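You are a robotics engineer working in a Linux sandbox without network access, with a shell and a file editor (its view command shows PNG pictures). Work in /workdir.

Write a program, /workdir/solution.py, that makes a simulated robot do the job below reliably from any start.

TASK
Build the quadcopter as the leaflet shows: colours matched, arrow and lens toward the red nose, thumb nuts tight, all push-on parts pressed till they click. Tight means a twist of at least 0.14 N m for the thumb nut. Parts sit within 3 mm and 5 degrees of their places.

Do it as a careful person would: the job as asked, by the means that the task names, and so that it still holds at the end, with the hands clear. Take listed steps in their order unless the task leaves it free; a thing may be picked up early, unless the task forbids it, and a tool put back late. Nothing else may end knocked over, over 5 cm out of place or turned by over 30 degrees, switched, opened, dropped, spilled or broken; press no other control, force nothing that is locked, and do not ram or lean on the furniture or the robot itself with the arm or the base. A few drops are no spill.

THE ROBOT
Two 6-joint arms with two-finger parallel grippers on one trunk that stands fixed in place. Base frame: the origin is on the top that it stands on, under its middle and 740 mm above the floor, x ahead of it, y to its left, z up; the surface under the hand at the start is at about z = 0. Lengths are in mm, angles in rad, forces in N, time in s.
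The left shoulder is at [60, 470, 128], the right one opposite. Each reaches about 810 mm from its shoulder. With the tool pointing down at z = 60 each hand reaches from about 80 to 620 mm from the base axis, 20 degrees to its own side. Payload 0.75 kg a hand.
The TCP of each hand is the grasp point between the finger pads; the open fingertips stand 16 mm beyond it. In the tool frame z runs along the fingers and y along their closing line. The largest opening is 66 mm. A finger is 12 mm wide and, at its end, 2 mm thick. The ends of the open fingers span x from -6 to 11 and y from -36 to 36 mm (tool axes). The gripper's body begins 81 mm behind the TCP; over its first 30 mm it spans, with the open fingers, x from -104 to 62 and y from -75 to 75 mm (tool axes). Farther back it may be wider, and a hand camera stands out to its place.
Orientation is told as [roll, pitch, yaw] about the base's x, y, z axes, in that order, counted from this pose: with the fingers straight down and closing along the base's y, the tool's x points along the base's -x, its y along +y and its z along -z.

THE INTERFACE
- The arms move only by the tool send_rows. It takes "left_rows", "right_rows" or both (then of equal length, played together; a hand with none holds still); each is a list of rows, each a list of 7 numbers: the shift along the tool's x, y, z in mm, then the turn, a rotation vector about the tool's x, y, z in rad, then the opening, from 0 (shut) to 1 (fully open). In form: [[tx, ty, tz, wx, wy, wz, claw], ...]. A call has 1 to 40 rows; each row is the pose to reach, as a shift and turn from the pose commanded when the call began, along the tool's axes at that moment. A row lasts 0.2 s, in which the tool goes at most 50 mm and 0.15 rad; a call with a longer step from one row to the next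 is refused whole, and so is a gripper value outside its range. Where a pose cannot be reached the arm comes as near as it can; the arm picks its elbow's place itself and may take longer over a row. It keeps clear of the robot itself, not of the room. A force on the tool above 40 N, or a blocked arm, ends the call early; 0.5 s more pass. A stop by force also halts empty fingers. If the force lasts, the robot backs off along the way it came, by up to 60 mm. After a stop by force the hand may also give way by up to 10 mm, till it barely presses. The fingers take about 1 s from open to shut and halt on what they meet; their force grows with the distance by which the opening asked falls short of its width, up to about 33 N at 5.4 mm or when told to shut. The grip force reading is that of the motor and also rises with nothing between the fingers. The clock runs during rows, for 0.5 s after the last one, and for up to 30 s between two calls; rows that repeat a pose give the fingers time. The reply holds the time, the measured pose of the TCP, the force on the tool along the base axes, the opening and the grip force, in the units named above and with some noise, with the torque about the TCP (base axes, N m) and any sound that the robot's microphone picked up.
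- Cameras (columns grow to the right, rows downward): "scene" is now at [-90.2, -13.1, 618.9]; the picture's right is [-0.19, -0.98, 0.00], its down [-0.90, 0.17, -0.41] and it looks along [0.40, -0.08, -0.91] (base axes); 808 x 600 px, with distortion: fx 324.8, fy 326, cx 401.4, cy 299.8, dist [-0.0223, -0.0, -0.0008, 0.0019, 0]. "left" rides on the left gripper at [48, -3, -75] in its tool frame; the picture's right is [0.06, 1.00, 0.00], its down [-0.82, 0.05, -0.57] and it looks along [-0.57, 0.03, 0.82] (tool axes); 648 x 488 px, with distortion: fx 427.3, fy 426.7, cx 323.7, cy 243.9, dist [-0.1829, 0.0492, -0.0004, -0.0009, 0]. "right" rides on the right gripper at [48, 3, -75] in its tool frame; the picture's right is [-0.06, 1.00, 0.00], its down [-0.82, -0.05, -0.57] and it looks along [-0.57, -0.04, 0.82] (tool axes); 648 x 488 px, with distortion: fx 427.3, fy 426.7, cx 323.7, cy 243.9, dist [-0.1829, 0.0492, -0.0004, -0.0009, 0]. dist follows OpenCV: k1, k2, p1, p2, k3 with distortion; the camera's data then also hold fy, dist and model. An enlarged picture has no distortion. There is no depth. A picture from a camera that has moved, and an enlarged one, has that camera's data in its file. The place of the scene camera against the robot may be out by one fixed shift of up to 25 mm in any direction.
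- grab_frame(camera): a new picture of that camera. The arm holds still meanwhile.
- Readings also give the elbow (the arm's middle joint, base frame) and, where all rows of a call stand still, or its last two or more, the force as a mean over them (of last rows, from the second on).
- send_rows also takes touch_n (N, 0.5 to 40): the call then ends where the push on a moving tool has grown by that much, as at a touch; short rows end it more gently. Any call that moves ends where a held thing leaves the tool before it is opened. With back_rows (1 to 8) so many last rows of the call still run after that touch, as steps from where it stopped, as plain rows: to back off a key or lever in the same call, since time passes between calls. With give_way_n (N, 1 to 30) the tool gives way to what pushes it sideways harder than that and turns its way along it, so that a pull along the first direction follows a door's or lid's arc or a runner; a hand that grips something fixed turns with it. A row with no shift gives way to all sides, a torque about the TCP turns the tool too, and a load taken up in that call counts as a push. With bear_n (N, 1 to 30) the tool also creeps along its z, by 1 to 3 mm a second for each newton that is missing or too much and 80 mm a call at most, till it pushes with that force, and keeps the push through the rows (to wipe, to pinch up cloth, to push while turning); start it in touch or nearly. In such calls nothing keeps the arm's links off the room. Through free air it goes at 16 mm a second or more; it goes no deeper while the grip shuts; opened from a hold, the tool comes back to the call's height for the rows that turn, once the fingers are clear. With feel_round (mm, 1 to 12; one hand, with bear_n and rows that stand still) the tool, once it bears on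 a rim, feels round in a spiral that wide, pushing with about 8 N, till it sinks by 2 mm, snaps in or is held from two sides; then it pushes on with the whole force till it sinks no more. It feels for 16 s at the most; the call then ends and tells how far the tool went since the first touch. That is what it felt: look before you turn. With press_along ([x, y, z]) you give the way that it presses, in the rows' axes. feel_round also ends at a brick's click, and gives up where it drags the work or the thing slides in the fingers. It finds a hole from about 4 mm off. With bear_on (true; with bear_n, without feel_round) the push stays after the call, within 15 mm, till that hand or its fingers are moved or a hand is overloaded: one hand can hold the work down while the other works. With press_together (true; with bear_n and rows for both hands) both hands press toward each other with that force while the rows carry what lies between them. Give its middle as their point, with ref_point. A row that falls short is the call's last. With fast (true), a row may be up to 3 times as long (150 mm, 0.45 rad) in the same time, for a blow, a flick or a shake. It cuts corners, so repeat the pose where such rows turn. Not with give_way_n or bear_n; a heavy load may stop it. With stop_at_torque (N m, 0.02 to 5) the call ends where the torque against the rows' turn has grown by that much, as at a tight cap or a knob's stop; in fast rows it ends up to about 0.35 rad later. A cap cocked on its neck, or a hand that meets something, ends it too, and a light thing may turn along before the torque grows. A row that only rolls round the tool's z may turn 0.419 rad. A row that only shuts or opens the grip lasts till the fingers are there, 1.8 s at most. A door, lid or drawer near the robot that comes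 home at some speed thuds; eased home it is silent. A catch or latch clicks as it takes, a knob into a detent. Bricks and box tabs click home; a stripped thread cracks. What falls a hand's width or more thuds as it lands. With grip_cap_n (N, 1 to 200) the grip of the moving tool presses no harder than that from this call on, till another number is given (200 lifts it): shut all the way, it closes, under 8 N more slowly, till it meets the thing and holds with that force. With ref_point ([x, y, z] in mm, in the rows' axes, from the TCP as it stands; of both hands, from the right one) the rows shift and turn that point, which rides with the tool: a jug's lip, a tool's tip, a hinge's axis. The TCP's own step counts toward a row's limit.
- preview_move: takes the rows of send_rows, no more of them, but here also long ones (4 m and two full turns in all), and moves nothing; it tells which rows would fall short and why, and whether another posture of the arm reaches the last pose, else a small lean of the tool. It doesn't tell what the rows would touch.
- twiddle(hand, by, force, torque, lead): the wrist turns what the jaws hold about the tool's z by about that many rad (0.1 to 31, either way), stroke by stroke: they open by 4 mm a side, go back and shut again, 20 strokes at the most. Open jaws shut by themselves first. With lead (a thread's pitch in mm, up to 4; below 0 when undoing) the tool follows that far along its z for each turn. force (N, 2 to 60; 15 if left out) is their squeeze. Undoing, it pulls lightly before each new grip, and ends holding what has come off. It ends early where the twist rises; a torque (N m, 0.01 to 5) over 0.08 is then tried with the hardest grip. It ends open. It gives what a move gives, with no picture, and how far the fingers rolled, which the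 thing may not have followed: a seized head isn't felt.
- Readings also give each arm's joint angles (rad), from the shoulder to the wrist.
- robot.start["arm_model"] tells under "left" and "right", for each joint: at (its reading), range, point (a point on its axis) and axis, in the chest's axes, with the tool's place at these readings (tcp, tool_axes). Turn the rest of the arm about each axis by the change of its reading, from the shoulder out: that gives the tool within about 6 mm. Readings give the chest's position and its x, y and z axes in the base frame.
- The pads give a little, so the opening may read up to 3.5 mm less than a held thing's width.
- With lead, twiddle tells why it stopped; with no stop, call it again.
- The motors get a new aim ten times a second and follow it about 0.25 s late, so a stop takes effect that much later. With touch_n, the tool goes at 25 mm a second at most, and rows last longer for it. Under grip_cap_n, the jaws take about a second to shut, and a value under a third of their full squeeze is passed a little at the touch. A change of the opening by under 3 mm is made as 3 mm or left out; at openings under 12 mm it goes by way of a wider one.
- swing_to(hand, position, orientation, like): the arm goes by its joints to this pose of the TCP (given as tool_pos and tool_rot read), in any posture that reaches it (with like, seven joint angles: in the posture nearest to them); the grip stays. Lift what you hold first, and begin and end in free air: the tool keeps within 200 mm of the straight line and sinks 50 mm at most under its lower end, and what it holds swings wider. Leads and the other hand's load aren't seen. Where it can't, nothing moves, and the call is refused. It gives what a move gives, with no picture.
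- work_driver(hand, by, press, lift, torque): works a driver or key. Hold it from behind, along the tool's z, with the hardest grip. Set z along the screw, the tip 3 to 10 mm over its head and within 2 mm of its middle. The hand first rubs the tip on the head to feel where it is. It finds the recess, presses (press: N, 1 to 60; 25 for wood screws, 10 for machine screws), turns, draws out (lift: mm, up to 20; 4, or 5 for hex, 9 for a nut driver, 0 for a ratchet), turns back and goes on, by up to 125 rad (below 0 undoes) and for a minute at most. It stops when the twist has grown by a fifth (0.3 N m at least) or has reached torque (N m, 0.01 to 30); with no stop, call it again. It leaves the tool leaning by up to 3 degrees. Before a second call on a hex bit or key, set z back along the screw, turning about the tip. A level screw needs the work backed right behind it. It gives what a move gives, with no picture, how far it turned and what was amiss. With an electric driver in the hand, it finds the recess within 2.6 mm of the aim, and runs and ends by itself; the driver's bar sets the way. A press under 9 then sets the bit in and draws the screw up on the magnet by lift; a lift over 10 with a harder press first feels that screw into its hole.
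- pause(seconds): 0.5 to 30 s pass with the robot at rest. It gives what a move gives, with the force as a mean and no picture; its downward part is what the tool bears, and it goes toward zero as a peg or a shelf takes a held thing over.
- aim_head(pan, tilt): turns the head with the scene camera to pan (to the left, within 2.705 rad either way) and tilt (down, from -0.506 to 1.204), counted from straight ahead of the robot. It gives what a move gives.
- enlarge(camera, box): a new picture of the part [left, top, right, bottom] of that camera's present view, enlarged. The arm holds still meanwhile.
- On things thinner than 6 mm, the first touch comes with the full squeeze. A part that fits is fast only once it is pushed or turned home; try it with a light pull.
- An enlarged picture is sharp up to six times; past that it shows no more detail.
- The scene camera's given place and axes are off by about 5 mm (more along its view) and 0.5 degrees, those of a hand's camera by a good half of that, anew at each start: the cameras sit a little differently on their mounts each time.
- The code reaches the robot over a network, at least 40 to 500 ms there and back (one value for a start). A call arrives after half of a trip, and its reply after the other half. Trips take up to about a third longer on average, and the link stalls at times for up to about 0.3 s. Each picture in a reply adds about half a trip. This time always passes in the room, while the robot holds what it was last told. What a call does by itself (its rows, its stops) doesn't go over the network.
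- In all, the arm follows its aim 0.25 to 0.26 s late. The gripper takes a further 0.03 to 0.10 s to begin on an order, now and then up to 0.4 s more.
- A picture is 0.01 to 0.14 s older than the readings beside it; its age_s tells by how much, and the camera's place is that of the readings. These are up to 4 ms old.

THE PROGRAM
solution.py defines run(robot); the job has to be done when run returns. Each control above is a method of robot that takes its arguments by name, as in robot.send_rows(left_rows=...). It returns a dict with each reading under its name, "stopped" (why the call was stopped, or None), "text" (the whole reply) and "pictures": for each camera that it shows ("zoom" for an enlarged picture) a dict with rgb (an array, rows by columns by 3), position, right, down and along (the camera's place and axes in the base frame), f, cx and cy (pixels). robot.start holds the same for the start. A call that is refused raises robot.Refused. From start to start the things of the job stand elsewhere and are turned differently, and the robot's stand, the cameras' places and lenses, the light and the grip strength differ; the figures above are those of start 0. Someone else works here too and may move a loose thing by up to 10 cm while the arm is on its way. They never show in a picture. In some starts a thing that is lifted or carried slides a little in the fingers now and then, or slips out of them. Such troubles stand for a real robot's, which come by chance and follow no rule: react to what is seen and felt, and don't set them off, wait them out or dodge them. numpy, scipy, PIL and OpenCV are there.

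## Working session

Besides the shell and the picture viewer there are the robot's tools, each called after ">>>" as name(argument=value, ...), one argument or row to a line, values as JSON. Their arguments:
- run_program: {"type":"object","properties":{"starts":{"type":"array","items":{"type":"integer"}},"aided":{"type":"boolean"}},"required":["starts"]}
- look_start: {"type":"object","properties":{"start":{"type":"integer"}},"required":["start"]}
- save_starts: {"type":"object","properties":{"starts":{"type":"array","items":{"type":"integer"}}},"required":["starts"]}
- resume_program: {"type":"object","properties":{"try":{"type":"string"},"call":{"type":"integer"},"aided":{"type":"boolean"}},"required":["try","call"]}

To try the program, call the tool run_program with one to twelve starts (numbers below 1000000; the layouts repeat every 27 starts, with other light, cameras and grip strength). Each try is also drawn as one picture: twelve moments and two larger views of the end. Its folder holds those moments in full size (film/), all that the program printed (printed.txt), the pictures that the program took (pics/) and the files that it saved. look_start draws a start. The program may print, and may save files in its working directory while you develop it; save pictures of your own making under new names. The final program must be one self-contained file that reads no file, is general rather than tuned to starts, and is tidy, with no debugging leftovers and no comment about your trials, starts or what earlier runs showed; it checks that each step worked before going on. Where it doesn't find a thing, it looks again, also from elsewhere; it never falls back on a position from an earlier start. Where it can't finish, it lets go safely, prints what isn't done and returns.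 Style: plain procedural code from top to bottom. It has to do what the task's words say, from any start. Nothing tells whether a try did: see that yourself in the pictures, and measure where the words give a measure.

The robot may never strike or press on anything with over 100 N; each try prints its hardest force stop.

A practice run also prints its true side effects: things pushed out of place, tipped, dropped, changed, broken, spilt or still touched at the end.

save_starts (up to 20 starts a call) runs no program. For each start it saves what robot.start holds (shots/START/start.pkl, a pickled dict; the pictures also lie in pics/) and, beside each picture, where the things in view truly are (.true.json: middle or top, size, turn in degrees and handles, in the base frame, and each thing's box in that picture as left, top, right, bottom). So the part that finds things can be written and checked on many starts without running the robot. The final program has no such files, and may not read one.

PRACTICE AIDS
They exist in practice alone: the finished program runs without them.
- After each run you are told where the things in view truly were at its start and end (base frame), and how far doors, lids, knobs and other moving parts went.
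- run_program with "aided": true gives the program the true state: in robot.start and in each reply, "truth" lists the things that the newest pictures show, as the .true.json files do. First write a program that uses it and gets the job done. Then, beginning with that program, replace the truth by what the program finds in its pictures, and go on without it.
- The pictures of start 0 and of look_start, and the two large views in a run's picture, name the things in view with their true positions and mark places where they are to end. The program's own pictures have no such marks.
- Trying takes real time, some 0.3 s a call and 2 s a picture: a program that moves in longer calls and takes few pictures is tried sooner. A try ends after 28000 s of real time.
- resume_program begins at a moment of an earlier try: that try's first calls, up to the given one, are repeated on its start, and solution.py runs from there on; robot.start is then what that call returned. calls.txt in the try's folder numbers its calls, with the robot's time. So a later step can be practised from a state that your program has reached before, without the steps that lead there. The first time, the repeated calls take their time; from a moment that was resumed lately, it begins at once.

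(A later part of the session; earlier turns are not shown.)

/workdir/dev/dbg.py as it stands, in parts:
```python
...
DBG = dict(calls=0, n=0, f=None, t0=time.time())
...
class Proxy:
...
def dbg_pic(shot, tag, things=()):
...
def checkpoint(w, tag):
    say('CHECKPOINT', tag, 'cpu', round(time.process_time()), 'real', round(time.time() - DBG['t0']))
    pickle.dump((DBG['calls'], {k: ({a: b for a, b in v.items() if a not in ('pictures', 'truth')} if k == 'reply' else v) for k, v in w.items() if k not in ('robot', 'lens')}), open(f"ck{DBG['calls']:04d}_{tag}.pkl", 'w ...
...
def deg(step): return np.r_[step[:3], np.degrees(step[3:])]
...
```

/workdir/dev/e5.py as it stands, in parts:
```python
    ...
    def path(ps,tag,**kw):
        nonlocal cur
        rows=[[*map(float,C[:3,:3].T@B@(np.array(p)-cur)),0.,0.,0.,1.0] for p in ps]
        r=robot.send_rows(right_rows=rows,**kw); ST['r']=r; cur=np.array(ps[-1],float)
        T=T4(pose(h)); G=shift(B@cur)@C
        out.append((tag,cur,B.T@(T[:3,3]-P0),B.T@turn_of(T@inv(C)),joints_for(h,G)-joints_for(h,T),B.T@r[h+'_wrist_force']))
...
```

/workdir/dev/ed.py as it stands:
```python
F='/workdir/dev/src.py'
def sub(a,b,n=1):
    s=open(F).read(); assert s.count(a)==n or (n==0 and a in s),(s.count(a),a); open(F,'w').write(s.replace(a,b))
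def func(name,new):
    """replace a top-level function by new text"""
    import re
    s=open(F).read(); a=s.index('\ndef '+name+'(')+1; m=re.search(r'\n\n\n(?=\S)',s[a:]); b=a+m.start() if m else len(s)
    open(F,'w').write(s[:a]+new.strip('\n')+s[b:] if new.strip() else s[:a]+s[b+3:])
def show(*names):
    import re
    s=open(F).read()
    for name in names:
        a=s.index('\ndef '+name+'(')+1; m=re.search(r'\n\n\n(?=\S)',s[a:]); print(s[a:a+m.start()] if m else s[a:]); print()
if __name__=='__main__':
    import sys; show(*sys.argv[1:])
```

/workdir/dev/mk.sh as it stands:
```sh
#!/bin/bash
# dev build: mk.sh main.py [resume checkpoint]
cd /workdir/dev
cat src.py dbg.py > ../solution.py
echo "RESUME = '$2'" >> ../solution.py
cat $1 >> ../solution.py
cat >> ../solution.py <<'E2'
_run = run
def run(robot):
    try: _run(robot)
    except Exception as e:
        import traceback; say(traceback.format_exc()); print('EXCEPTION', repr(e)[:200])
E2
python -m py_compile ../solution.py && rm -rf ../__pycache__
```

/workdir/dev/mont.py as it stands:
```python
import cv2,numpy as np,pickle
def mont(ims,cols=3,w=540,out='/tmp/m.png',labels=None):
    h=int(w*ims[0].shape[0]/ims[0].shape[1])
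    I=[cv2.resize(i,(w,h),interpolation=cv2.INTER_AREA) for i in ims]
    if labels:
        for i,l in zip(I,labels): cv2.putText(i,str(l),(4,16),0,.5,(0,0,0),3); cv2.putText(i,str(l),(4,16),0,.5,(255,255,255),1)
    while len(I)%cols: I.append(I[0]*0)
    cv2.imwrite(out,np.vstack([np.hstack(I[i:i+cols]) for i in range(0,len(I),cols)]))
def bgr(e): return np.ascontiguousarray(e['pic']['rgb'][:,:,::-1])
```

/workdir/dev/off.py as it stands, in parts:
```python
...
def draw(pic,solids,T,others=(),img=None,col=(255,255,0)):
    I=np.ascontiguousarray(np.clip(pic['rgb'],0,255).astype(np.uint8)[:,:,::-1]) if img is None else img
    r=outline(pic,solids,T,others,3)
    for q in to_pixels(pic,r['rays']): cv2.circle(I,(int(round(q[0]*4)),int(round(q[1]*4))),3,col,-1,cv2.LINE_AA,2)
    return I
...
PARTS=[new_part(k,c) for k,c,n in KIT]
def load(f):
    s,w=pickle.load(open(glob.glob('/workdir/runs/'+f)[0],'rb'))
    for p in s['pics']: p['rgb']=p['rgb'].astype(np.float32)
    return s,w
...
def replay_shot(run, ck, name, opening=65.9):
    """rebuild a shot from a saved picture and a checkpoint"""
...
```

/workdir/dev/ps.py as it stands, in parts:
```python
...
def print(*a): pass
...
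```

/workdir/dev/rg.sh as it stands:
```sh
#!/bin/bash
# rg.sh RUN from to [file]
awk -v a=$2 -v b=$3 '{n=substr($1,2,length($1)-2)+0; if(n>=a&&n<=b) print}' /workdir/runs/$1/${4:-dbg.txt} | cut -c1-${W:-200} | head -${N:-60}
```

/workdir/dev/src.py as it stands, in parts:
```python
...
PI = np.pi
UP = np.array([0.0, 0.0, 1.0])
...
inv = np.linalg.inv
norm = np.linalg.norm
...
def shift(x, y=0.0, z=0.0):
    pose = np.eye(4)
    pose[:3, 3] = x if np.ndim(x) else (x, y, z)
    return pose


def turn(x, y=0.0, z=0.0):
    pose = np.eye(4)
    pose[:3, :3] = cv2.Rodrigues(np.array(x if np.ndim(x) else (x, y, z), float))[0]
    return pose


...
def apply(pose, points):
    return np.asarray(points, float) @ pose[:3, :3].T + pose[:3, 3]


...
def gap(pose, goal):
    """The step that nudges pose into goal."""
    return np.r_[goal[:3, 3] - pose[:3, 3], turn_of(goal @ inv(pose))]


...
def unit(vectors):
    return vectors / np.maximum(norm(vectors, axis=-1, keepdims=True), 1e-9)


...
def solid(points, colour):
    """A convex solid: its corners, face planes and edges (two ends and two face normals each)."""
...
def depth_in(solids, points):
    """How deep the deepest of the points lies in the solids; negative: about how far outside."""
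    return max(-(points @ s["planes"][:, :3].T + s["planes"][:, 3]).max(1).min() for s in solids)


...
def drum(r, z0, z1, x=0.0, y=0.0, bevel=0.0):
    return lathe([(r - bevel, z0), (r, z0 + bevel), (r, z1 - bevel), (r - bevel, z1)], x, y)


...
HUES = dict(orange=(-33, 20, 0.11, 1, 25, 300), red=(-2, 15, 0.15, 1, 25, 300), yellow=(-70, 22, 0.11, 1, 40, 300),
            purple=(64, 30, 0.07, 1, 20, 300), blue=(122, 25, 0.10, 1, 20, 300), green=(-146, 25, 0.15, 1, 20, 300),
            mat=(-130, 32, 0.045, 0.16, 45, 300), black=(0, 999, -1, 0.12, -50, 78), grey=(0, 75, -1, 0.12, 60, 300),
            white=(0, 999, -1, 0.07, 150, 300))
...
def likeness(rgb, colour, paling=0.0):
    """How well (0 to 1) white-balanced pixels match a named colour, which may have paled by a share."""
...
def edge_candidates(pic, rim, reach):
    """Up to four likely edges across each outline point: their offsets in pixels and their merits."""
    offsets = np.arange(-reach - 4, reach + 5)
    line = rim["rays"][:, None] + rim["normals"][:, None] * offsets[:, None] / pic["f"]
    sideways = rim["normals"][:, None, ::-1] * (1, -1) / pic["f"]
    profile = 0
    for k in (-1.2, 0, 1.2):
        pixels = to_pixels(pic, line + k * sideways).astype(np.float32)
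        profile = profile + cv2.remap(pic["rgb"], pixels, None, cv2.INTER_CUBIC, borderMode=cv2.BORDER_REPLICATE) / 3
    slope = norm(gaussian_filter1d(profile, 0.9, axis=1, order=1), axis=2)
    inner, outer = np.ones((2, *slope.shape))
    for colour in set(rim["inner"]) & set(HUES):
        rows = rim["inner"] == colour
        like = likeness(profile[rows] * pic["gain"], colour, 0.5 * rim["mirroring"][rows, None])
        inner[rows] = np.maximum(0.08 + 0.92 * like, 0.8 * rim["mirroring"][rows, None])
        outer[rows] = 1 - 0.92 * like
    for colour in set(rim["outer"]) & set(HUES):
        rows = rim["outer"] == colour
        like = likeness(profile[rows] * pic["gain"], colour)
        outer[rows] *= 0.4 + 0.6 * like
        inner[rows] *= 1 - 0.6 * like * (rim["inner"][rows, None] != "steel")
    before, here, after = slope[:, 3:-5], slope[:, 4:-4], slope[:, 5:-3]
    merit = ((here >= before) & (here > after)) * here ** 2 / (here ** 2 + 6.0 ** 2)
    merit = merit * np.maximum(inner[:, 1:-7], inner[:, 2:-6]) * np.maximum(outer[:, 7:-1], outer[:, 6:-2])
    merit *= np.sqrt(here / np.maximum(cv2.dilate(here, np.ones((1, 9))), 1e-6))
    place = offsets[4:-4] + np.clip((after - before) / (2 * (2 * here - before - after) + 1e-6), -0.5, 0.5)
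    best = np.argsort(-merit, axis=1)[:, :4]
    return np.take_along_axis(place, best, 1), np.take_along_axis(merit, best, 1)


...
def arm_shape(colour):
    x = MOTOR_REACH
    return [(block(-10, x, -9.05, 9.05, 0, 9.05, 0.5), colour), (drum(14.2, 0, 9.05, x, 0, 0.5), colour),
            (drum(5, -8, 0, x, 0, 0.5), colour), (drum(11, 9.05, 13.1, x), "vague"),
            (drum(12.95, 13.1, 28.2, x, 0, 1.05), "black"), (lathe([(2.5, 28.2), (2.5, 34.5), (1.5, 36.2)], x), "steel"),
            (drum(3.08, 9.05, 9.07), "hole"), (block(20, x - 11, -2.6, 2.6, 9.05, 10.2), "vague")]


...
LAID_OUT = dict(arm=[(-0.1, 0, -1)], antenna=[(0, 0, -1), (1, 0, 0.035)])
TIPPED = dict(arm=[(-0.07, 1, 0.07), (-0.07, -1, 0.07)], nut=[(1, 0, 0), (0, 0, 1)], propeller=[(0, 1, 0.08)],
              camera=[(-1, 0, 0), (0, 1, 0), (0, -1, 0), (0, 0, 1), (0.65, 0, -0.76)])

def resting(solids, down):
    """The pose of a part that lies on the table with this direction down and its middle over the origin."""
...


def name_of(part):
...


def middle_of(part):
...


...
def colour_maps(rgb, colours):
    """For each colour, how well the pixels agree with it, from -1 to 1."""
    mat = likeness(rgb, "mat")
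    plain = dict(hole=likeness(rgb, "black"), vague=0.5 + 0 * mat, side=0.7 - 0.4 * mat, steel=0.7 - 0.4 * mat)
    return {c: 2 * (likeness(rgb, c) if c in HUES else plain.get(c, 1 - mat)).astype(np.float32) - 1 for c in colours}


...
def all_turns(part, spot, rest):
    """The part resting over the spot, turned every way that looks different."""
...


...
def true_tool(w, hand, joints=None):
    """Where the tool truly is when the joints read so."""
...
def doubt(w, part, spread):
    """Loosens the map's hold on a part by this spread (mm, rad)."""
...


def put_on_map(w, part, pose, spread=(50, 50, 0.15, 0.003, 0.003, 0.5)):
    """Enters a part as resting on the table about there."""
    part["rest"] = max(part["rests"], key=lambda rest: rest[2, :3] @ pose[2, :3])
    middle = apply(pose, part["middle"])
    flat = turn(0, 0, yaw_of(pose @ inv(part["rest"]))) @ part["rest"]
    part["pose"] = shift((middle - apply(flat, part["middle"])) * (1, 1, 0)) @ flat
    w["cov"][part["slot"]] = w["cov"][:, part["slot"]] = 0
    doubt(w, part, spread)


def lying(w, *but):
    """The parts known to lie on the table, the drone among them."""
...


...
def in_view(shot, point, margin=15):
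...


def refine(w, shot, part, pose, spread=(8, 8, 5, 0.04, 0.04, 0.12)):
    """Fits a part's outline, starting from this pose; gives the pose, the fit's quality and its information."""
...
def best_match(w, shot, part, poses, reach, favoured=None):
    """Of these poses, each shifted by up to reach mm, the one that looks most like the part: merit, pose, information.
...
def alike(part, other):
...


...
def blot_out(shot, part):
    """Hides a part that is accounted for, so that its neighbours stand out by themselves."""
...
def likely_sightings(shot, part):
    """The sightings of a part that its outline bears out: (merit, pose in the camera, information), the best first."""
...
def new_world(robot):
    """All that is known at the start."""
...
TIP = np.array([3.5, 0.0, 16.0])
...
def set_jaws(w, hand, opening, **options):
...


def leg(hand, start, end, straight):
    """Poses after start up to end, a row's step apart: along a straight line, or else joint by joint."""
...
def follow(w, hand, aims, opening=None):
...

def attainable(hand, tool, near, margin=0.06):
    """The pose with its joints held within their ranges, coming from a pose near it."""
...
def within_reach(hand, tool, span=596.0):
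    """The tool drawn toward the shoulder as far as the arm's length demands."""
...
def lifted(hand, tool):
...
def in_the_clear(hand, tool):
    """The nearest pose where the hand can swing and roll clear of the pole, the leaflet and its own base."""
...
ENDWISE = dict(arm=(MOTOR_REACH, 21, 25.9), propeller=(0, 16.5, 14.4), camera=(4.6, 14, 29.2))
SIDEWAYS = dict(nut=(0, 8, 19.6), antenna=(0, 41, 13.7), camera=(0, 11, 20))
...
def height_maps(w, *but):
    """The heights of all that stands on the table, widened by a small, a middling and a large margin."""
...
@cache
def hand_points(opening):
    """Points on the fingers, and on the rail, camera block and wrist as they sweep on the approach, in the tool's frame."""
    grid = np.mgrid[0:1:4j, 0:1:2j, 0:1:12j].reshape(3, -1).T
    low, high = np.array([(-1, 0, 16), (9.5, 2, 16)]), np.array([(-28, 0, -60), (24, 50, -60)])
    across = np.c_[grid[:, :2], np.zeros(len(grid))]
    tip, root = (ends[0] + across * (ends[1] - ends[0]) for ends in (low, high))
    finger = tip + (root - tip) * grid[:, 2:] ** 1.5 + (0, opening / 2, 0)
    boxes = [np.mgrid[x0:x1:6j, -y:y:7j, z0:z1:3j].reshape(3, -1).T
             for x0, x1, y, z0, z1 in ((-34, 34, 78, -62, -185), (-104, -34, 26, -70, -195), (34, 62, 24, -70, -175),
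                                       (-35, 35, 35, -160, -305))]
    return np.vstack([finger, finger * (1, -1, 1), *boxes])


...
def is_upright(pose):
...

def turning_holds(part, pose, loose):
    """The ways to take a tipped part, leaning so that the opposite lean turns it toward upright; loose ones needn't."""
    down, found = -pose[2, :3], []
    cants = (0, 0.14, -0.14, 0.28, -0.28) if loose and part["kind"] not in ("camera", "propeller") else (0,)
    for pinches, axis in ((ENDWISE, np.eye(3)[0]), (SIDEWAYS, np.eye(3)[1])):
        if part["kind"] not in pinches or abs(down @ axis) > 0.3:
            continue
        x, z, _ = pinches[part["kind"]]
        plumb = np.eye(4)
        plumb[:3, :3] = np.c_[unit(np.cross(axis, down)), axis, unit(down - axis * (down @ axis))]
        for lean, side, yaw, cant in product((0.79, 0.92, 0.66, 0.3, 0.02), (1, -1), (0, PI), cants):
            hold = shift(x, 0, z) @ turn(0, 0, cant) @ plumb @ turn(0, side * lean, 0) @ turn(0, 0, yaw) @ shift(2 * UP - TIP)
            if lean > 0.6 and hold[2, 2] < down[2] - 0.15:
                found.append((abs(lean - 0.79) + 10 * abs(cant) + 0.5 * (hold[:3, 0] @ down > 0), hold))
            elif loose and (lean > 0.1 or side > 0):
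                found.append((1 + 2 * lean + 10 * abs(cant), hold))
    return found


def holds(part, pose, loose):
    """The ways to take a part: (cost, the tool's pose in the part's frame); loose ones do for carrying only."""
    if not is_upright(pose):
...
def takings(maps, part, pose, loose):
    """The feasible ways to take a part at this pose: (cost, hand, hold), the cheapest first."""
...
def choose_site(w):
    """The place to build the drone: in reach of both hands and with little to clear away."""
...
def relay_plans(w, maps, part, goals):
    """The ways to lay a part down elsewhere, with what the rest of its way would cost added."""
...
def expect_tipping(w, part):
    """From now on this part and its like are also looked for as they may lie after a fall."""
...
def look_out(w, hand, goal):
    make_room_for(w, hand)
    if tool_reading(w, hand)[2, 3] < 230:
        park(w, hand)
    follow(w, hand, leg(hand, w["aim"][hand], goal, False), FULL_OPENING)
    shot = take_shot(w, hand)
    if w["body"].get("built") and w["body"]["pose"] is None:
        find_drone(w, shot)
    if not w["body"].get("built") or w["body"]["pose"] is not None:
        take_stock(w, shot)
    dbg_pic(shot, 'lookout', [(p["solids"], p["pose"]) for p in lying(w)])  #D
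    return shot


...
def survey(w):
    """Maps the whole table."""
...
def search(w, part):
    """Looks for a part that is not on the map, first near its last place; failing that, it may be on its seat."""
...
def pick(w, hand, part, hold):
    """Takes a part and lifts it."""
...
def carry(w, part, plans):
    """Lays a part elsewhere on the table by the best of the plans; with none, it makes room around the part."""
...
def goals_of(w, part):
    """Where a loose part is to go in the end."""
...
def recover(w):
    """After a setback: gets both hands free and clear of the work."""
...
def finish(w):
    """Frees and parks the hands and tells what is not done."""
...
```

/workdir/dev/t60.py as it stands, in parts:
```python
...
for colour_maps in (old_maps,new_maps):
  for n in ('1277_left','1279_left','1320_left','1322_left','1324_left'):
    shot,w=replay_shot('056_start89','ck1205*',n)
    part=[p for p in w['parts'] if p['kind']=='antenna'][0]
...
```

```bash
cd /workdir/dev; cp src.py old/src056.py; python - <<'E'
from ed import *
sub('''    mat = likeness(rgb, "mat")
    plain = dict(hole=likeness(rgb, "black"), vague=0.5 + 0 * mat, side=0.7 - 0.4 * mat, steel=0.7 - 0.4 * mat)
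    return {c: 2 * (likeness(rgb, c) if c in HUES else plain.get(c, 1 - mat)).astype(np.float32) - 1 for c in colours}
''','''    mat, dark = likeness(rgb, "mat"), likeness(rgb, "black")
    plain = dict(black=dark * (1 - mat), hole=dark, vague=0.5 + 0 * mat, side=0.7 - 0.4 * mat, steel=0.7 - 0.4 * mat)
    return {c: 2 * (plain[c] if c in plain else likeness(rgb, c) if c in HUES else 1 - mat).astype(np.float32) - 1
            for c in colours}
''')
sub('''        outer[rows] = 1 - 0.92 * like
''','''        shade = likeness(profile[rows] * pic["gain"], "mat") if colour == "black" else 0
        outer[rows] = 1 - 0.92 * like * (1 - shade)
''')
E
cat > t61.py <<'E'
import sys
exec(open('off.py').read())
new=dict(colour_maps=colour_maps,edge_candidates=edge_candidates)
g={}; exec(open('old/src056.py').read(),g); old={k:g[k] for k in new}
def use(d): globals().update(d)
if sys.argv[1]=='a':
  for n in ('1277_left','1279_left','1320_left','1322_left','1324_left'):
    shot,w=replay_shot('056_start89','ck1205*',n)
    part=[p for p in w['parts'] if p['kind']=='antenna'][0]; blot_out(shot,w['body'])
    print(n,[(round(m,2),apply(shot['camera']@seen,part['middle']).round()) for m,seen,_ in likely_sightings(shot,part)])
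if sys.argv[1]=='b':
  for R in sorted(glob.glob('/workdir/runs/05[46]_*')):
    run=os.path.basename(R); names=sorted((os.path.basename(f)[:-4] for f in glob.glob(R+'/pics/*t.png')),key=lambda n:int(n.split('_')[0]))
    names=[n for n in names if not n.startswith('000')][:12]
    res=[[],[]]; fp=[[],[]]
    for n in names:
        shot,w=replay_shot(run,'ck*survey*',n)
        part=[p for p in w['parts'] if p['kind']=='antenna'][0]
        if part['pose'] is None or not in_view(shot,middle_of(part),5): vis=False
        else: vis=True
        for o in lying(w,part):
            if o['radius']>part['radius']: blot_out(shot,o)
        for k,d in enumerate((old,new)):
            use(d); L=[(round(m,2),apply(shot['camera']@seen,part['middle'])) for m,seen,_ in likely_sightings(shot,part)]
            hit=[m for m,p in L if part['pose'] is not None and norm(p-middle_of(part))<20]
            if vis: res[k].append(max(hit,default=0))
            fp[k]+=[m for m,p in L if part['pose'] is None or norm(p-middle_of(part))>=20]
    print(run,res[0],res[1],'FP',fp[0],fp[1],flush=True)
if sys.argv[1]=='c':
  out=[]
  for f in sorted(glob.glob('/workdir/runs/05[46]_*/s*_check.pkl')+glob.glob('/workdir/runs/05[46]_*/s*_grip.pkl')):
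    shot,w=load(f[14:]); b=w['body']
    if b['pose'] is None or not in_view(shot,middle_of(b),-100) and norm(shot['tool'][:2,3]-b['pose'][:2,3])>120: continue
    r=[]
    for d in (old,new):
        use(d); r.append(refine(w,shot,b,b['pose']))
    out.append(np.r_[r[0][1],r[1][1],deg(gap(r[0][0],r[1][0]))])
  out=np.array(out); print(len(out),out.mean(0),np.abs(out).max(0),np.percentile(np.abs(out),90,axis=0), (out[:,1]-out[:,0]).min())
E
python t61.py a | sed 's/array//g'; (python t61.py b > /tmp/b.txt &) ; python t61.py c; sleep 100; cat /tmp/b.txt
```

```text
1277_left [(0.43, ([132., 104.,   4.]))]
1279_left [(0.43, ([131., 106.,   5.]))]
1320_left [(0.48, ([132., 104.,   5.]))]
1322_left []
1324_left [(0.42, ([131., 106.,   4.]))]
054_start73 [0.48, 0.74, 0.59, 0.38] [0.4, 0.67, 0.46, 0.62] FP [] []
054_start74 [0.81, 0.9, 0.8, 0.87, 0.8, 0.86] [0.69, 0.76, 0.74, 0.73, 0.65, 0.78] FP [] []
054_start75 [0.76, 0.78, 0.63] [0.65, 0, 0.6] FP [] [0.44]
054_start76 [0.75, 0.76, 0.88, 0.88] [0.73, 0.72, 0.76, 0.8] FP [] []
054_start77 [0.44, 0.72, 0.39, 0.84, 0.82, 0.76] [0.37, 0.7, 0.43, 0.74, 0.73, 0.73] FP [] []
054_start78 [0.79, 0.79, 0.78] [0.61, 0.68, 0.6] FP [] []
054_start79 [0.66, 0.6, 0.71] [0.7, 0.73, 0.74] FP [] []
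054_start80 [0.71, 0, 0.54] [0.68, 0.38, 0.59] FP [0.24] []
054_start81 [0.83, 0.82, 0.93, 0.87] [0.73, 0.71, 0.72, 0.7] FP [0.25] []
054_start82 [0.85, 0.64, 0.8, 0.83, 0.87] [0.63, 0.69, 0.67, 0.71, 0.74] FP [] []
054_start83 [0.76, 0.68, 0.76, 0.68, 0.79] [0.7, 0.71, 0.69, 0.61, 0.69] FP [] []
054_start84 [0.77, 0, 0.81] [0.66, 0, 0.67] FP [0.61] [0.49]
056_start85 [0, 0.72] [0.74, 0.67] FP [] []
056_start86 [0.77, 0.72, 0.71, 0.51, 0.76, 0.59] [0.62, 0.66, 0.64, 0.44, 0.67, 0.52] FP [] []
056_start87 [0.58, 0.82, 0.84, 0.56, 0.62, 0.84] [0.47, 0.7, 0.75, 0.46, 0.58, 0.74] FP [0.28] []
056_start88 [0.71, 0.66] [0.56, 0.68] FP [] []
056_start89 [0.73, 0.77, 0.67, 0.71, 0.86] [0.66, 0.74, 0.7, 0.66, 0.66] FP [0.26] []
056_start90 [0.6, 0.79, 0.7] [0.45, 0.66, 0.64] FP [] []
056_start91 [0.52, 0.85, 0.8] [0.49, 0.72, 0.68] FP [] []
056_start92 [0.72, 0.86] [0.69, 0.72] FP [] []
056_start93 [0.78, 0.56, 0.72] [0.72, 0.5, 0.72] FP [] []
056_start94 [0.7, 0.8, 0, 0.81] [0.65, 0.67, 0, 0.64] FP [0.54] [0.26, 0.49]
056_start95 [0.56, 0.61, 0.55] [0.71, 0.64, 0.69] FP [] []
056_start96 [0.74, 0.8, 0.7] [0.72, 0.77, 0.62] FP [] []Traceback (most recent call last):
  File "/workdir/dev/t61.py", line 33, in <module>
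    if b['pose'] is None or not in_view(shot,middle_of(b),-100) and norm(shot['tool'][:2,3]-b['pose'][:2,3])>120: continue
                                ~~~~~~~^^^^^^^^^^^^^^^^^^^^^^^^
  File "<string>", line 778, in in_view
IndexError: index 678 is out of bounds for axis 1 with size 648
```

```bash
cd /workdir/dev; sed -i 's/or not in_view(shot,middle_of(b),-100) and norm/or norm/' t61.py; python t61.py c
```

```text
94 [ 0.45  0.46 -0.   -0.01  0.01 -0.01  0.02  0.01] [0.87 0.93 0.26 0.46 0.63 0.67 0.55 0.26] [0.57 0.59 0.05 0.08 0.18 0.14 0.1  0.06] -0.0152051576242771
```

```bash
cd /workdir/dev; python - <<'E'
from ed import *
sub('''TIPPED = dict(arm=[(-0.07, 1, 0.07), (-0.07, -1, 0.07)], nut=[(1, 0, 0), (0, 0, 1)], propeller=[(0, 1, 0.08)],
''','''TIPPED = dict(arm=[(-0.07, 1, 0.07), (-0.07, -1, 0.07), (-0.05, 0.66, -0.75), (-0.05, -0.66, -0.75)],
              nut=[(1, 0, 0), (0, 0, 1)], propeller=[(0, 1, 0.08)],
''')
E
cat > t62.py <<'E'
exec(open('off.py').read())
for f in sorted(glob.glob('/workdir/runs/056_start8[58]/s*_tipped.pkl')):
    shot,w=load(f[14:]); part=w['about']
    if part['kind']!='arm': continue
    expect_tipping(w,part); where=middle_of(part)
    say=lambda *a:None
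    ms=[best_match(w,shot,part,all_turns(part,where,rest),25,part['pose']) for rest in part['rests']]
    b=max(ms,key=lambda m:m[0])
    print(f[14:],[round(m[0],2) for m in ms], -b[1][2,:3] if b[0] else '')
E
python t62.py; grep -E "SETBACK|TEXT.*left the" ../runs/056_start88/dbg.txt | cut -c1-120; python - <<'E'
import pickle,glob,json
f=glob.glob('/workdir/shots/*/pics/*.true.json')+glob.glob('/workdir/shots/*/*.true.json'); print(f[:1]); print(open(f[0]).read()[:700])
E
```

```text
056_start85/s0089_tipped.pkl [0.07, 0.25, 0.03, 0.64, 0.04] [-0.04  0.63 -0.77]
056_start85/s0108_tipped.pkl [0.17, 0.05, 0.14, 0.36, 0.04] [-0.04  0.65 -0.76]
056_start85/s0113_tipped.pkl [0.22, 0.18, 0.02, 0.69, 0.04] [-0.04  0.63 -0.78]
056_start85/s0124_tipped.pkl [0.33, 0.19, 0.01, 0.7, 0.04] [-0.04  0.63 -0.77]
056_start85/s0129_tipped.pkl [0.17, 0.04, 0.07, 0.38, 0.05] [-0.04  0.64 -0.76]
056_start85/s0134_tipped.pkl [0.19, 0.15, 0.02, 0.68, 0.03] [-0.04  0.63 -0.77]
056_start85/s0139_tipped.pkl [0.08, 0.25, 0.02, 0.65, 0.04] [-0.04  0.63 -0.77]
056_start85/s0158_tipped.pkl [0.0, 0.0, 0.0, 0.07, 0.0] [-0.05  0.66 -0.75]
056_start88/s0365_tipped.pkl [0.01, 0.01, 0.38, 0.02, 0.1] [-0.05 -1.    0.06]
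056_start88/s0369_tipped.pkl [0.03, 0.0, 0.45, 0.01, 0.03] [-0.05 -1.    0.01]
056_start88/s0375_tipped.pkl [0.24, 0.1, 0.85, 0.18, 0.08] [-0.07 -0.99  0.09]
056_start88/s0393_tipped.pkl [0.02, 0.01, 0.28, 0.01, 0.05] [-0.07 -1.    0.06]
056_start88/s0399_tipped.pkl [0.02, 0.11, 0.36, 0.02, 0.12] [-0.08 -1.    0.06]
056_start88/s0426_tipped.pkl [0.72, 0.12, 0.43, 0.24, 0.2] [-0.1   0.02 -0.99]
056_start88/s0429_tipped.pkl [0.65, 0.03, 0.03, 0.05, 0.05] [-0.1  -0.   -0.99]
[356] send_rows TEXT stopped in row 5 (left hand): the held thing left the tool; the commanded pose is now the measured 
[356] SETBACK arm 3 the orange arm slipped out of the fingers
[369] SETBACK arm 3 the orange arm is not where it was
[386] SETBACK arm 3 the fingers missed the orange arm
[393] SETBACK arm 3 the orange arm lies otherwise than it did
[534] SETBACK deck None the deck does not sit right
[595] SETBACK deck None the deck is not to be seen on the table
['/workdir/shots/3/pics/000_scene.true.json']
{"time_s": 0.0, "things": [{"name": "drone body", "centre": [225.0, 38.0, 15.0], "size": [95.0, 130.0, 29.0], "yaw": 42.0, "tilt": 0, "foot_top_z": [0.0, 29.0], "box": [493, 338, 508, 347]}, {"name": "motor arm", "centre": [202.0, 180.0, 19.0], "size": [86.0, 28.0, 44.0], "yaw": 113.0, "tilt": 6, "foot_top_z": [-8.0, 45.0], "box": [480, 336, 489, 341]}, {"name": "motor arm", "centre": [229.0, 308.0, 19.0], "size": [86.0, 28.0, 44.0], "yaw": 89.0, "tilt": 6, "foot_top_z": [-8.0, 45.0], "box": [465, 330, 475, 337]}, {"name": "motor arm", "centre": [290.0, 207.0, 19.0], "size": [86.0, 28.0, 44.0], "yaw": 72.0, "tilt": 6, "foot_top_z": [-8.0, 45.0], "box": [479, 329, 488, 337]}, {"name": "motor 
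```

```bash
cd /workdir/dev; N=60 W=170 ./rg.sh 056_start88 356 430 | grep -v CHECKP; python v.py 056_start88 0365 0369 0375 0379 0393 0403
```

```text
[356] send_rows TEXT stopped in row 5 (left hand): the held thing left the tool; the commanded pose is now the measured one ['stopped in row 5 (left hand): the held thing
[356]    STOP left [235.5, 177.2, 156.0] [0.007, 0.255, 0.815] [1.0, -0.6, 0.9] [0.883, -0.052, 0.0, 1.897, 0.267, 1.279, 1.621] rows 12
[356] SETBACK arm 3 the orange arm slipped out of the fingers
[361] ===== carry orange arm 20.9 left [223.59 163.14  11.78] [231.5  207.71]
[365]   match orange arm [(0.01, -126), (0.01, -147)]
[365]   match orange arm [(0.08, 67)]
[365]   match orange arm [(0.39, -105)]
[365]   observe orange arm 0.59 [ 0.62  1.32  1.6   0.74  0.32 -0.15]
[365]   observe controller 0.65 [ 0.75  0.83 -0.12  0.95 -0.35  0.51]
[369]   observe orange arm 0.68 [-2.93  0.6   0.59  1.86  2.93 -0.33]
[369]   match orange arm [(0.02, -122), (0.01, 179), (0.03, 90)]
[369]   match orange arm [(0.02, 74), (0.0, 133)]
[369]   match orange arm [(0.45, -106)]
[369]   observe orange arm 0.66 [-2.92  0.59  0.63  1.91  2.89 -0.35]
[369] SETBACK arm 3 the orange arm is not where it was
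[371] ===== carry orange arm 21.9 left [220.61 164.38  11.78] [259.75 204.08]
[375]   match orange arm [(0.26, -110)]
[375]   match orange arm [(0.1, 66)]
[375]   match orange arm [(0.9, -104)]
[375]   observe orange arm 0.85 [-0.09 -0.12  0.81 -0.22 -0.84  0.22]
[379]   observe orange arm 0.89 [-0.16  0.31 -0.39 -0.06 -0.37 -0.22]
[386] closed 8.8 32.9 [ 0.05  0.28 -2.2   0.48  0.25  0.2 ]
[386] SETBACK arm 3 the fingers missed the orange arm
[389] ===== carry orange arm 22.7 left [219.92 164.47  11.75] [231.5  207.71]
[393]   match orange arm [(0.01, 125), (0.01, -142)]
[393]   match orange arm [(0.01, 120)]
[393]   match orange arm [(0.28, -99)]
[393] SETBACK arm 3 the orange arm lies otherwise than it did
[395] ===== carry orange arm 1.5 left [193.25 177.42  11.84] [292.97 217.03]
[399]   match orange arm [(0.02, -132)]
[399]   match orange arm [(0.13, 73)]
[399]   match orange arm [(0.35, -99)]
[399]   observe orange arm 0.52 [-0.95  0.35  0.83 -0.21  0.55 -0.01]
[403]   observe orange arm 0.55 [0.06 0.21 0.52 0.39 0.26 0.27]
[411] closed 24.5 32.9 [-0.22  0.2  -0.02 -0.25 -0.18  0.13]
[414] grip orange arm q 0.73 1 change [ 0.24  0.17 -0.23  0.41 -0.03  0.21] open 24.5
[417] grip orange arm q 0.65 1 change [-0.05 -0.16  0.03  0.   -0.28 -0.09] open 24.5
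[426]   match orange arm [(0.8, 134)]
[426]   match orange arm [(0.03, 112)]
[426]   match orange arm [(0.44, 148)]
[426]   observe orange arm 0.91 [ 0.18 -0.96 -0.61  0.72 -0.49  0.1 ]
[426] ===== fetch orange arm 3 2.9 left lean 20.05 [271.72 238.68  19.55]
[429]   match orange arm [(0.7, 135)]
[429]   match orange arm [(0.02, 108), (0.01, 24), (0.01, 60)]
[429]   match orange arm [(0.01, 173)]
[429]   observe orange arm 0.76 [ 1.23  0.98 -0.1   0.04  0.23  0.15]
[429]   observe controller 0.61 [ 0.35 -0.7   0.55  0.02  0.08 -0.21]
```

View /tmp/m.png

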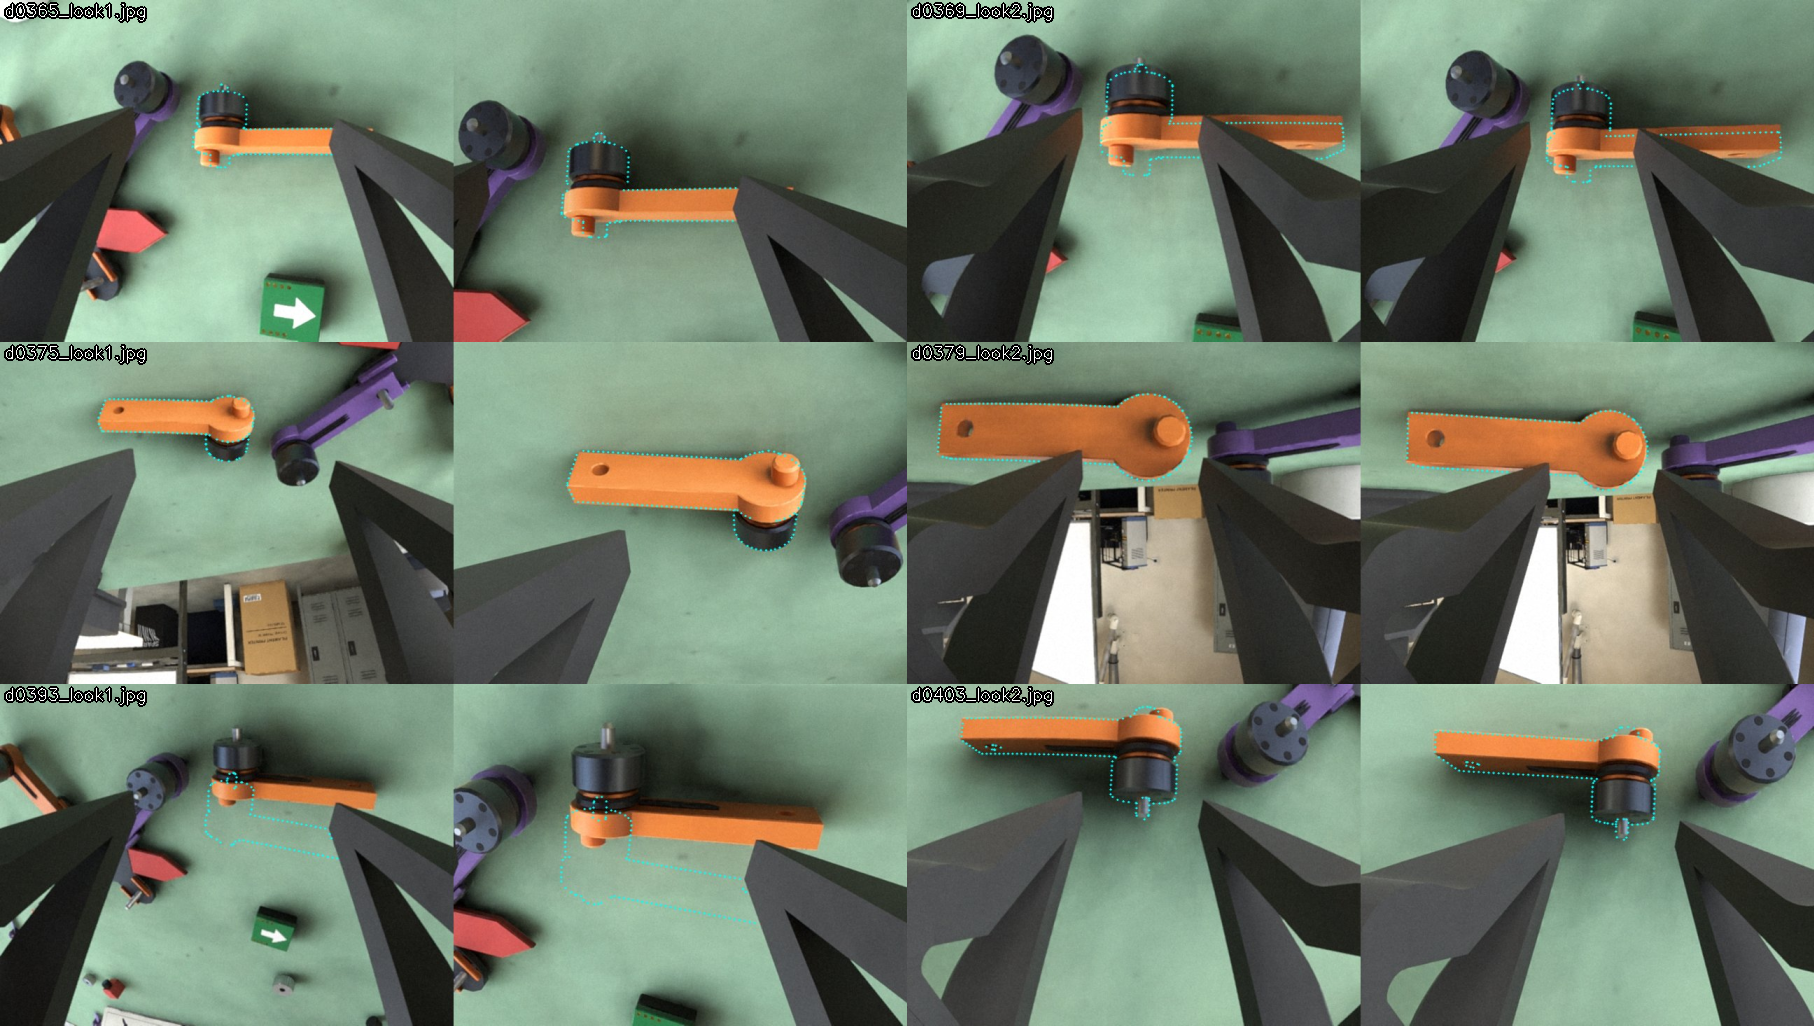

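```bash
cd /workdir/dev; cat > t63.py <<'E'
exec(open('off.py').read())
I=[]
for f in ('056_start88/s0379_tipped2.pkl','056_start88/s0375_tipped.pkl','056_start88/s0369_tipped2.pkl','056_start88/s0365_tipped.pkl'):
    shot,w=load(f); part=[p for p in w['parts'] if p['kind']=='arm' and p['pose'] is not None and not is_upright(p['pose'])][0]
    best=[]
    for x in (67,68,69,70):
      for r in (4,4.5,5):
        sh=arm_shape('orange'); sh[2]=(drum(r,-8,0,x,0,0.5),'orange'); p=dict(part,solids=[solid(*s) for s in sh])
        pose,q,_=refine(w,shot,p,part['pose']); best.append((round(q,3),x,r,pose,p))
    best.sort(key=lambda b:-b[0]); print(f,[b[:3] for b in best[:4]], -best[0][3][2,:3], deg(gap(part['pose'],best[0][3])))
    b=[b for b in best if b[1:3]==(69,4.5)][0]
    # draw all edges of the foot
    im=draw(shot['pics'][-1],b[4]['solids'],inv(shot['camera'])@b[3]); im=draw(shot['pics'][-1],b[4]['solids'][2:3],inv(shot['camera'])@b[3],img=im,col=(255,0,0)); I.append(im)
cv2.imwrite('/tmp/m.png',np.vstack([np.hstack(I[:2]),np.hstack(I[2:])]))
E
python t63.py
```

```text
056_start88/s0379_tipped2.pkl [(0.949, 70, 5), (0.947, 68, 5), (0.945, 69, 4.5), (0.944, 67, 4.5)] [-0.05 -1.    0.08] [-0.82  0.45 -0.62  0.91 -0.64 -2.73]
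056_start88/s0375_tipped.pkl [(0.909, 68, 5), (0.907, 68, 4.5), (0.896, 69, 4), (0.889, 67, 5)] [-0.07 -0.99  0.09] [-0.19 -0.    0.65 -0.51 -1.01  0.36]
056_start88/s0369_tipped2.pkl [(0.827, 68, 4.5), (0.822, 68, 5), (0.821, 69, 4), (0.816, 67, 4.5)] [-0.04 -1.    0.02] [-2.71  0.3   1.47  2.62  2.08 -0.58]
056_start88/s0365_tipped.pkl [(0.697, 68, 4.5), (0.691, 67, 5), (0.678, 68, 4), (0.662, 67, 4)] [-0.08 -0.99  0.07] [-0.    0.47 -0.52 -0.66  0.35  0.01]
```

View /tmp/m.png

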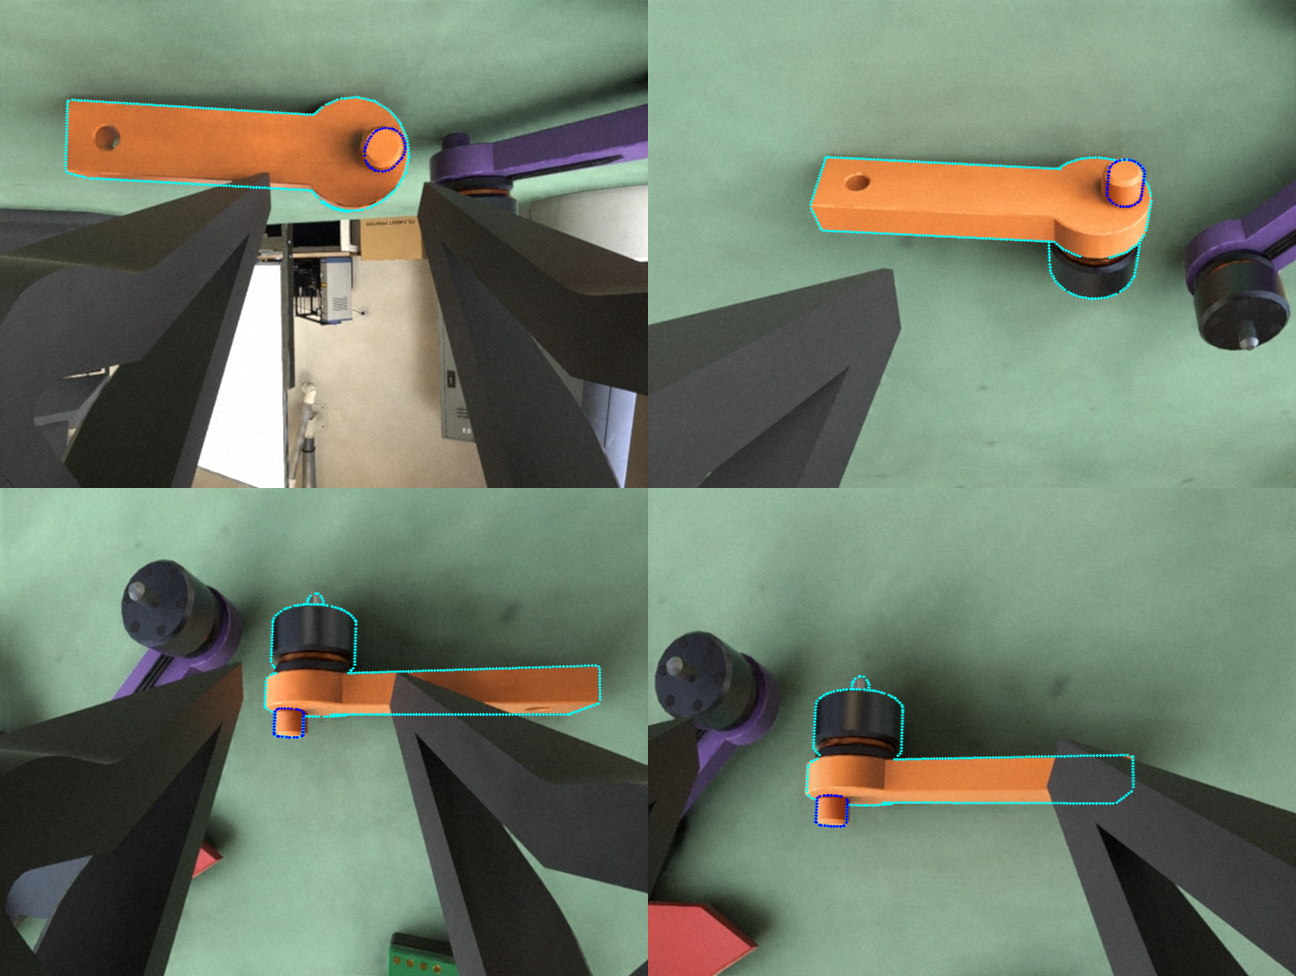

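```bash
cd /workdir/dev; python - <<'E'
from ed import *
sub("(drum(5, -8, 0, x, 0, 0.5), colour)","(drum(4.7, -8, 0, x + 6, 0, 0.5), colour)")
sub("(-0.05, 0.66, -0.75), (-0.05, -0.66, -0.75)]","(-0.04, 0.64, -0.77), (-0.04, -0.64, -0.77)]")
sub('''    w["cov"][part["slot"]] = w["cov"][:, part["slot"]] = 0
    doubt(w, part, spread)
''','''    w["cov"][part["slot"]] = w["cov"][:, part["slot"]] = 0
    doubt(w, part, spread)
    if not is_upright(flat):
        doubt(w, part, [0, 0, 0.5, 0.03, 0.03, 0])
''')
func('turning_holds','''
def turning_holds(part, pose, loose):
    """The ways to take a tipped part, leaning so that the opposite lean turns it toward upright; loose ones needn't."""
    down, found = -pose[2, :3], []
    cants = (0, 0.14, -0.14, 0.28, -0.28) if loose and part["kind"] not in ("camera", "propeller") else (0,)
    for pinches, axis in ((ENDWISE, np.eye(3)[0]), (SIDEWAYS, np.eye(3)[1])):
        if part["kind"] not in pinches or abs(down @ axis) > 0.3:
            continue
        x, z, width = pinches[part["kind"]]
        plumb = np.eye(4)
        plumb[:3, :3] = np.c_[unit(np.cross(axis, down)), axis, unit(down - axis * (down @ axis))]
        for lean, side, yaw, cant in product((0.79, 0.92, 0.66, 0.3, 0.02), (1, -1), (0, PI), cants):
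            hold = shift(x, 0, z) @ turn(0, 0, cant) @ plumb @ turn(0, side * lean, 0) @ turn(0, 0, yaw) @ shift(2 * UP - TIP)
            if part["kind"] == "arm" and depth_in(part["solids"], apply(hold, finger_points(width + 8))) > -1.5:
                continue
            if lean > 0.6 and hold[2, 2] < down[2] - 0.15:
                found.append((abs(lean - 0.79) + 10 * abs(cant) + 0.5 * (hold[:3, 0] @ down > 0), hold))
            elif loose and (lean > 0.1 or side > 0):
                found.append((1 + 2 * lean + 10 * abs(cant), hold))
    return found
''')
func('hand_points','''
def finger_points(opening):
    """Points on the fingers, in the tool's frame."""
    grid = np.mgrid[0:1:4j, 0:1:2j, 0:1:12j].reshape(3, -1).T
    low, high = np.array([(-1, 0, 16), (9.5, 2, 16)]), np.array([(-28, 0, -60), (24, 50, -60)])
    across = np.c_[grid[:, :2], np.zeros(len(grid))]
    tip, root = (ends[0] + across * (ends[1] - ends[0]) for ends in (low, high))
    finger = tip + (root - tip) * grid[:, 2:] ** 1.5 + (0, opening / 2, 0)
    return np.vstack([finger, finger * (1, -1, 1)])


@cache
def hand_points(opening):
    """Points on the fingers, and on the rail, camera block and wrist as they sweep on the approach, in the tool's frame."""
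    boxes = [np.mgrid[x0:x1:6j, -y:y:7j, z0:z1:3j].reshape(3, -1).T
             for x0, x1, y, z0, z1 in ((-34, 34, 78, -62, -185), (-104, -34, 26, -70, -195), (34, 62, 24, -70, -175),
                                       (-35, 35, 35, -160, -305))]
    return np.vstack([finger_points(opening), *boxes])
''')
E
cat > t64.py <<'E'
exec(open('off.py').read())
part=PARTS[1]
for down in TIPPED['arm'][::2]:
    pose=resting(part['solids'],down); t=time.time()
    for loose in (False,True):
        H=turning_holds(part,pose,loose); print(down,loose,len(H),round(time.time()-t,3))
        print('   ',sorted({(round(np.degrees(np.arctan2(-h[1,2],-h[2,2]))),round(float(depth_in(part['solids'],apply(h,finger_points(34)))),1)) for c,h in H if abs(h[1,1])<.1}))
E
python t64.py; grep -n -B1 "def finger_points" src.py
```

```text
(-0.07, 1, 0.07) False 6 0.005
    [(-56, -4.1), (-56, -4.0), (-49, -4.1), (-49, -4.0), (-41, -4.1)]
(-0.07, 1, 0.07) True 48 0.027
    [(-95, -3.1), (-95, -2.8), (-77, -4.1), (-77, -4.0), (-56, -4.1), (-56, -4.0), (-49, -4.1), (-49, -4.0), (-41, -4.1)]
(-0.04, 0.64, -0.77) False 6 0.004
    [(-2, -4.2), (-2, -4.1), (6, -4.2), (6, -4.1), (13, -4.2), (13, -4.1)]
(-0.04, 0.64, -0.77) True 89 0.028
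    [(-92, -3.5), (-92, -3.2), (-85, -4.0), (-78, -4.1), (-78, -4.0), (-57, -4.1), (-57, -4.0), (-41, -4.1), (-23, -4.1), (-23, -4.0), (-2, -4.2), (-2, -4.1), (6, -4.2), (6, -4.1), (13, -4.2), (13, -4.1)]
1197-@cache
1198:def finger_points(opening):
```

```bash
cd /workdir/dev; cat > x25.py <<'E'
def truth_near(p, kind, r=70):
    names = dict(arm='motor arm', nut='thumb nut', camera='drone camera', deck='top deck', controller='flight controller', battery='battery pack')
    return [(t['centre'], 'tilt', t.get('tilt')) for t in DBG.get('truth', []) if t['name'] == names.get(kind, kind) and norm(np.array(t['centre'])[:2] - p[:2]) < r]
def run(robot):
    robot = Proxy(robot); w = new_world(robot); survey(w); w['site'] = choose_site(w)
    rng = np.random.default_rng(int(abs(robot.start['left_tool_pos'][0] * 10)))
    for kind in ('arm', 'propeller', 'battery', 'arm', 'controller', 'nut', 'arm', 'canopy', 'camera', 'arm', 'antenna', 'deck'):
        part = None
        try:
            cands = [(takings(height_maps(w, p), p, p['pose'], False), p) for p in w['parts'] if p['kind'] == kind and p['pose'] is not None and (is_upright(p['pose']) or kind == 'antenna')]
            cands = [c for c in cands if c[0]]
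            if not cands: say('##### NONE', kind); continue
            ways, part = min(cands, key=lambda c: c[0][0][0] + rng.uniform(0, 3))
            _, hand, hold = min(ways, key=lambda way: way[0] + rng.uniform(0, 4))
            pick(w, hand, part, hold)
            tool = true_tool(w, hand); high = rng.uniform() < 0.45
            if high:
                up = lifted(hand, w['aim'][hand]); follow(w, hand, leg(hand, w['aim'][hand], up, True))
                to = in_the_clear(hand, shift(*rng.uniform(-60, 60, 2)) @ up)
                w['held'][hand] = None
                follow(w, hand, leg(hand, w['aim'][hand], attainable(hand, within_reach(hand, to), up), False), w['reply'][hand + '_opening'] + 8); w['held'][hand] = part
            set_jaws(w, hand, w['reply'][hand + '_opening'] + 8)
            where = apply(true_tool(w, hand) @ part['grip'], part['middle'])
            say('##### DROPPED', name_of(part), where, 'lean', np.degrees(np.arccos(-hold[2, 2])))
            checkpoint(w, 'setback')
        except (Setback, robot.Refused) as e:
            say('SETBACK in drop', e)
        if part is None: continue
        shaken, setbacks, carried = True, 0, 0
        while setbacks <= 8:
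            try:
                if shaken: recover(w); shaken = False
                for p in w['parts']:
                    if p['pose'] is None and (not p['sought'] or alike(p, part)): search(w, p)
                tipped = [p for p in w['parts'] if alike(p, part) and not is_upright(p['pose'])]
                p = tipped[0] if tipped else part
                say('##### FOUND', name_of(p), 'down', -p['pose'][2, :3], middle_of(p), truth_near(middle_of(p), kind, 30))
                if carried and not tipped or carried > 4: break
                carry(w, p, relay_plans(w, height_maps(w, p), p, goals_of(w, p))); carried += 1
            except (Setback, robot.Refused, np.linalg.LinAlgError) as e:
                say('SETBACK', e); shaken = True; setbacks += 1
                if 'not to be seen' in str(e): setbacks += 3
        say('##### END', name_of(part), 'setbacks', setbacks, 'carried', carried, 'FAIL' if setbacks > 8 or carried > 4 else '')
        if setbacks > 8:
            try: recover(w)
            except Setback: pass
            for p in w['parts']: p['sought'] = True
    finish(w)
E
python - <<'E'
from ed import *
sub('''    dbg_pic(shot, 'lookout', [(p["solids"], p["pose"]) for p in lying(w)])  #D
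''','''    dbg_pic(shot, 'lookout', [(p["solids"], p["pose"]) for p in lying(w)])  #D
''')
E
./mk.sh x25.py
```

```text
(no output)
```

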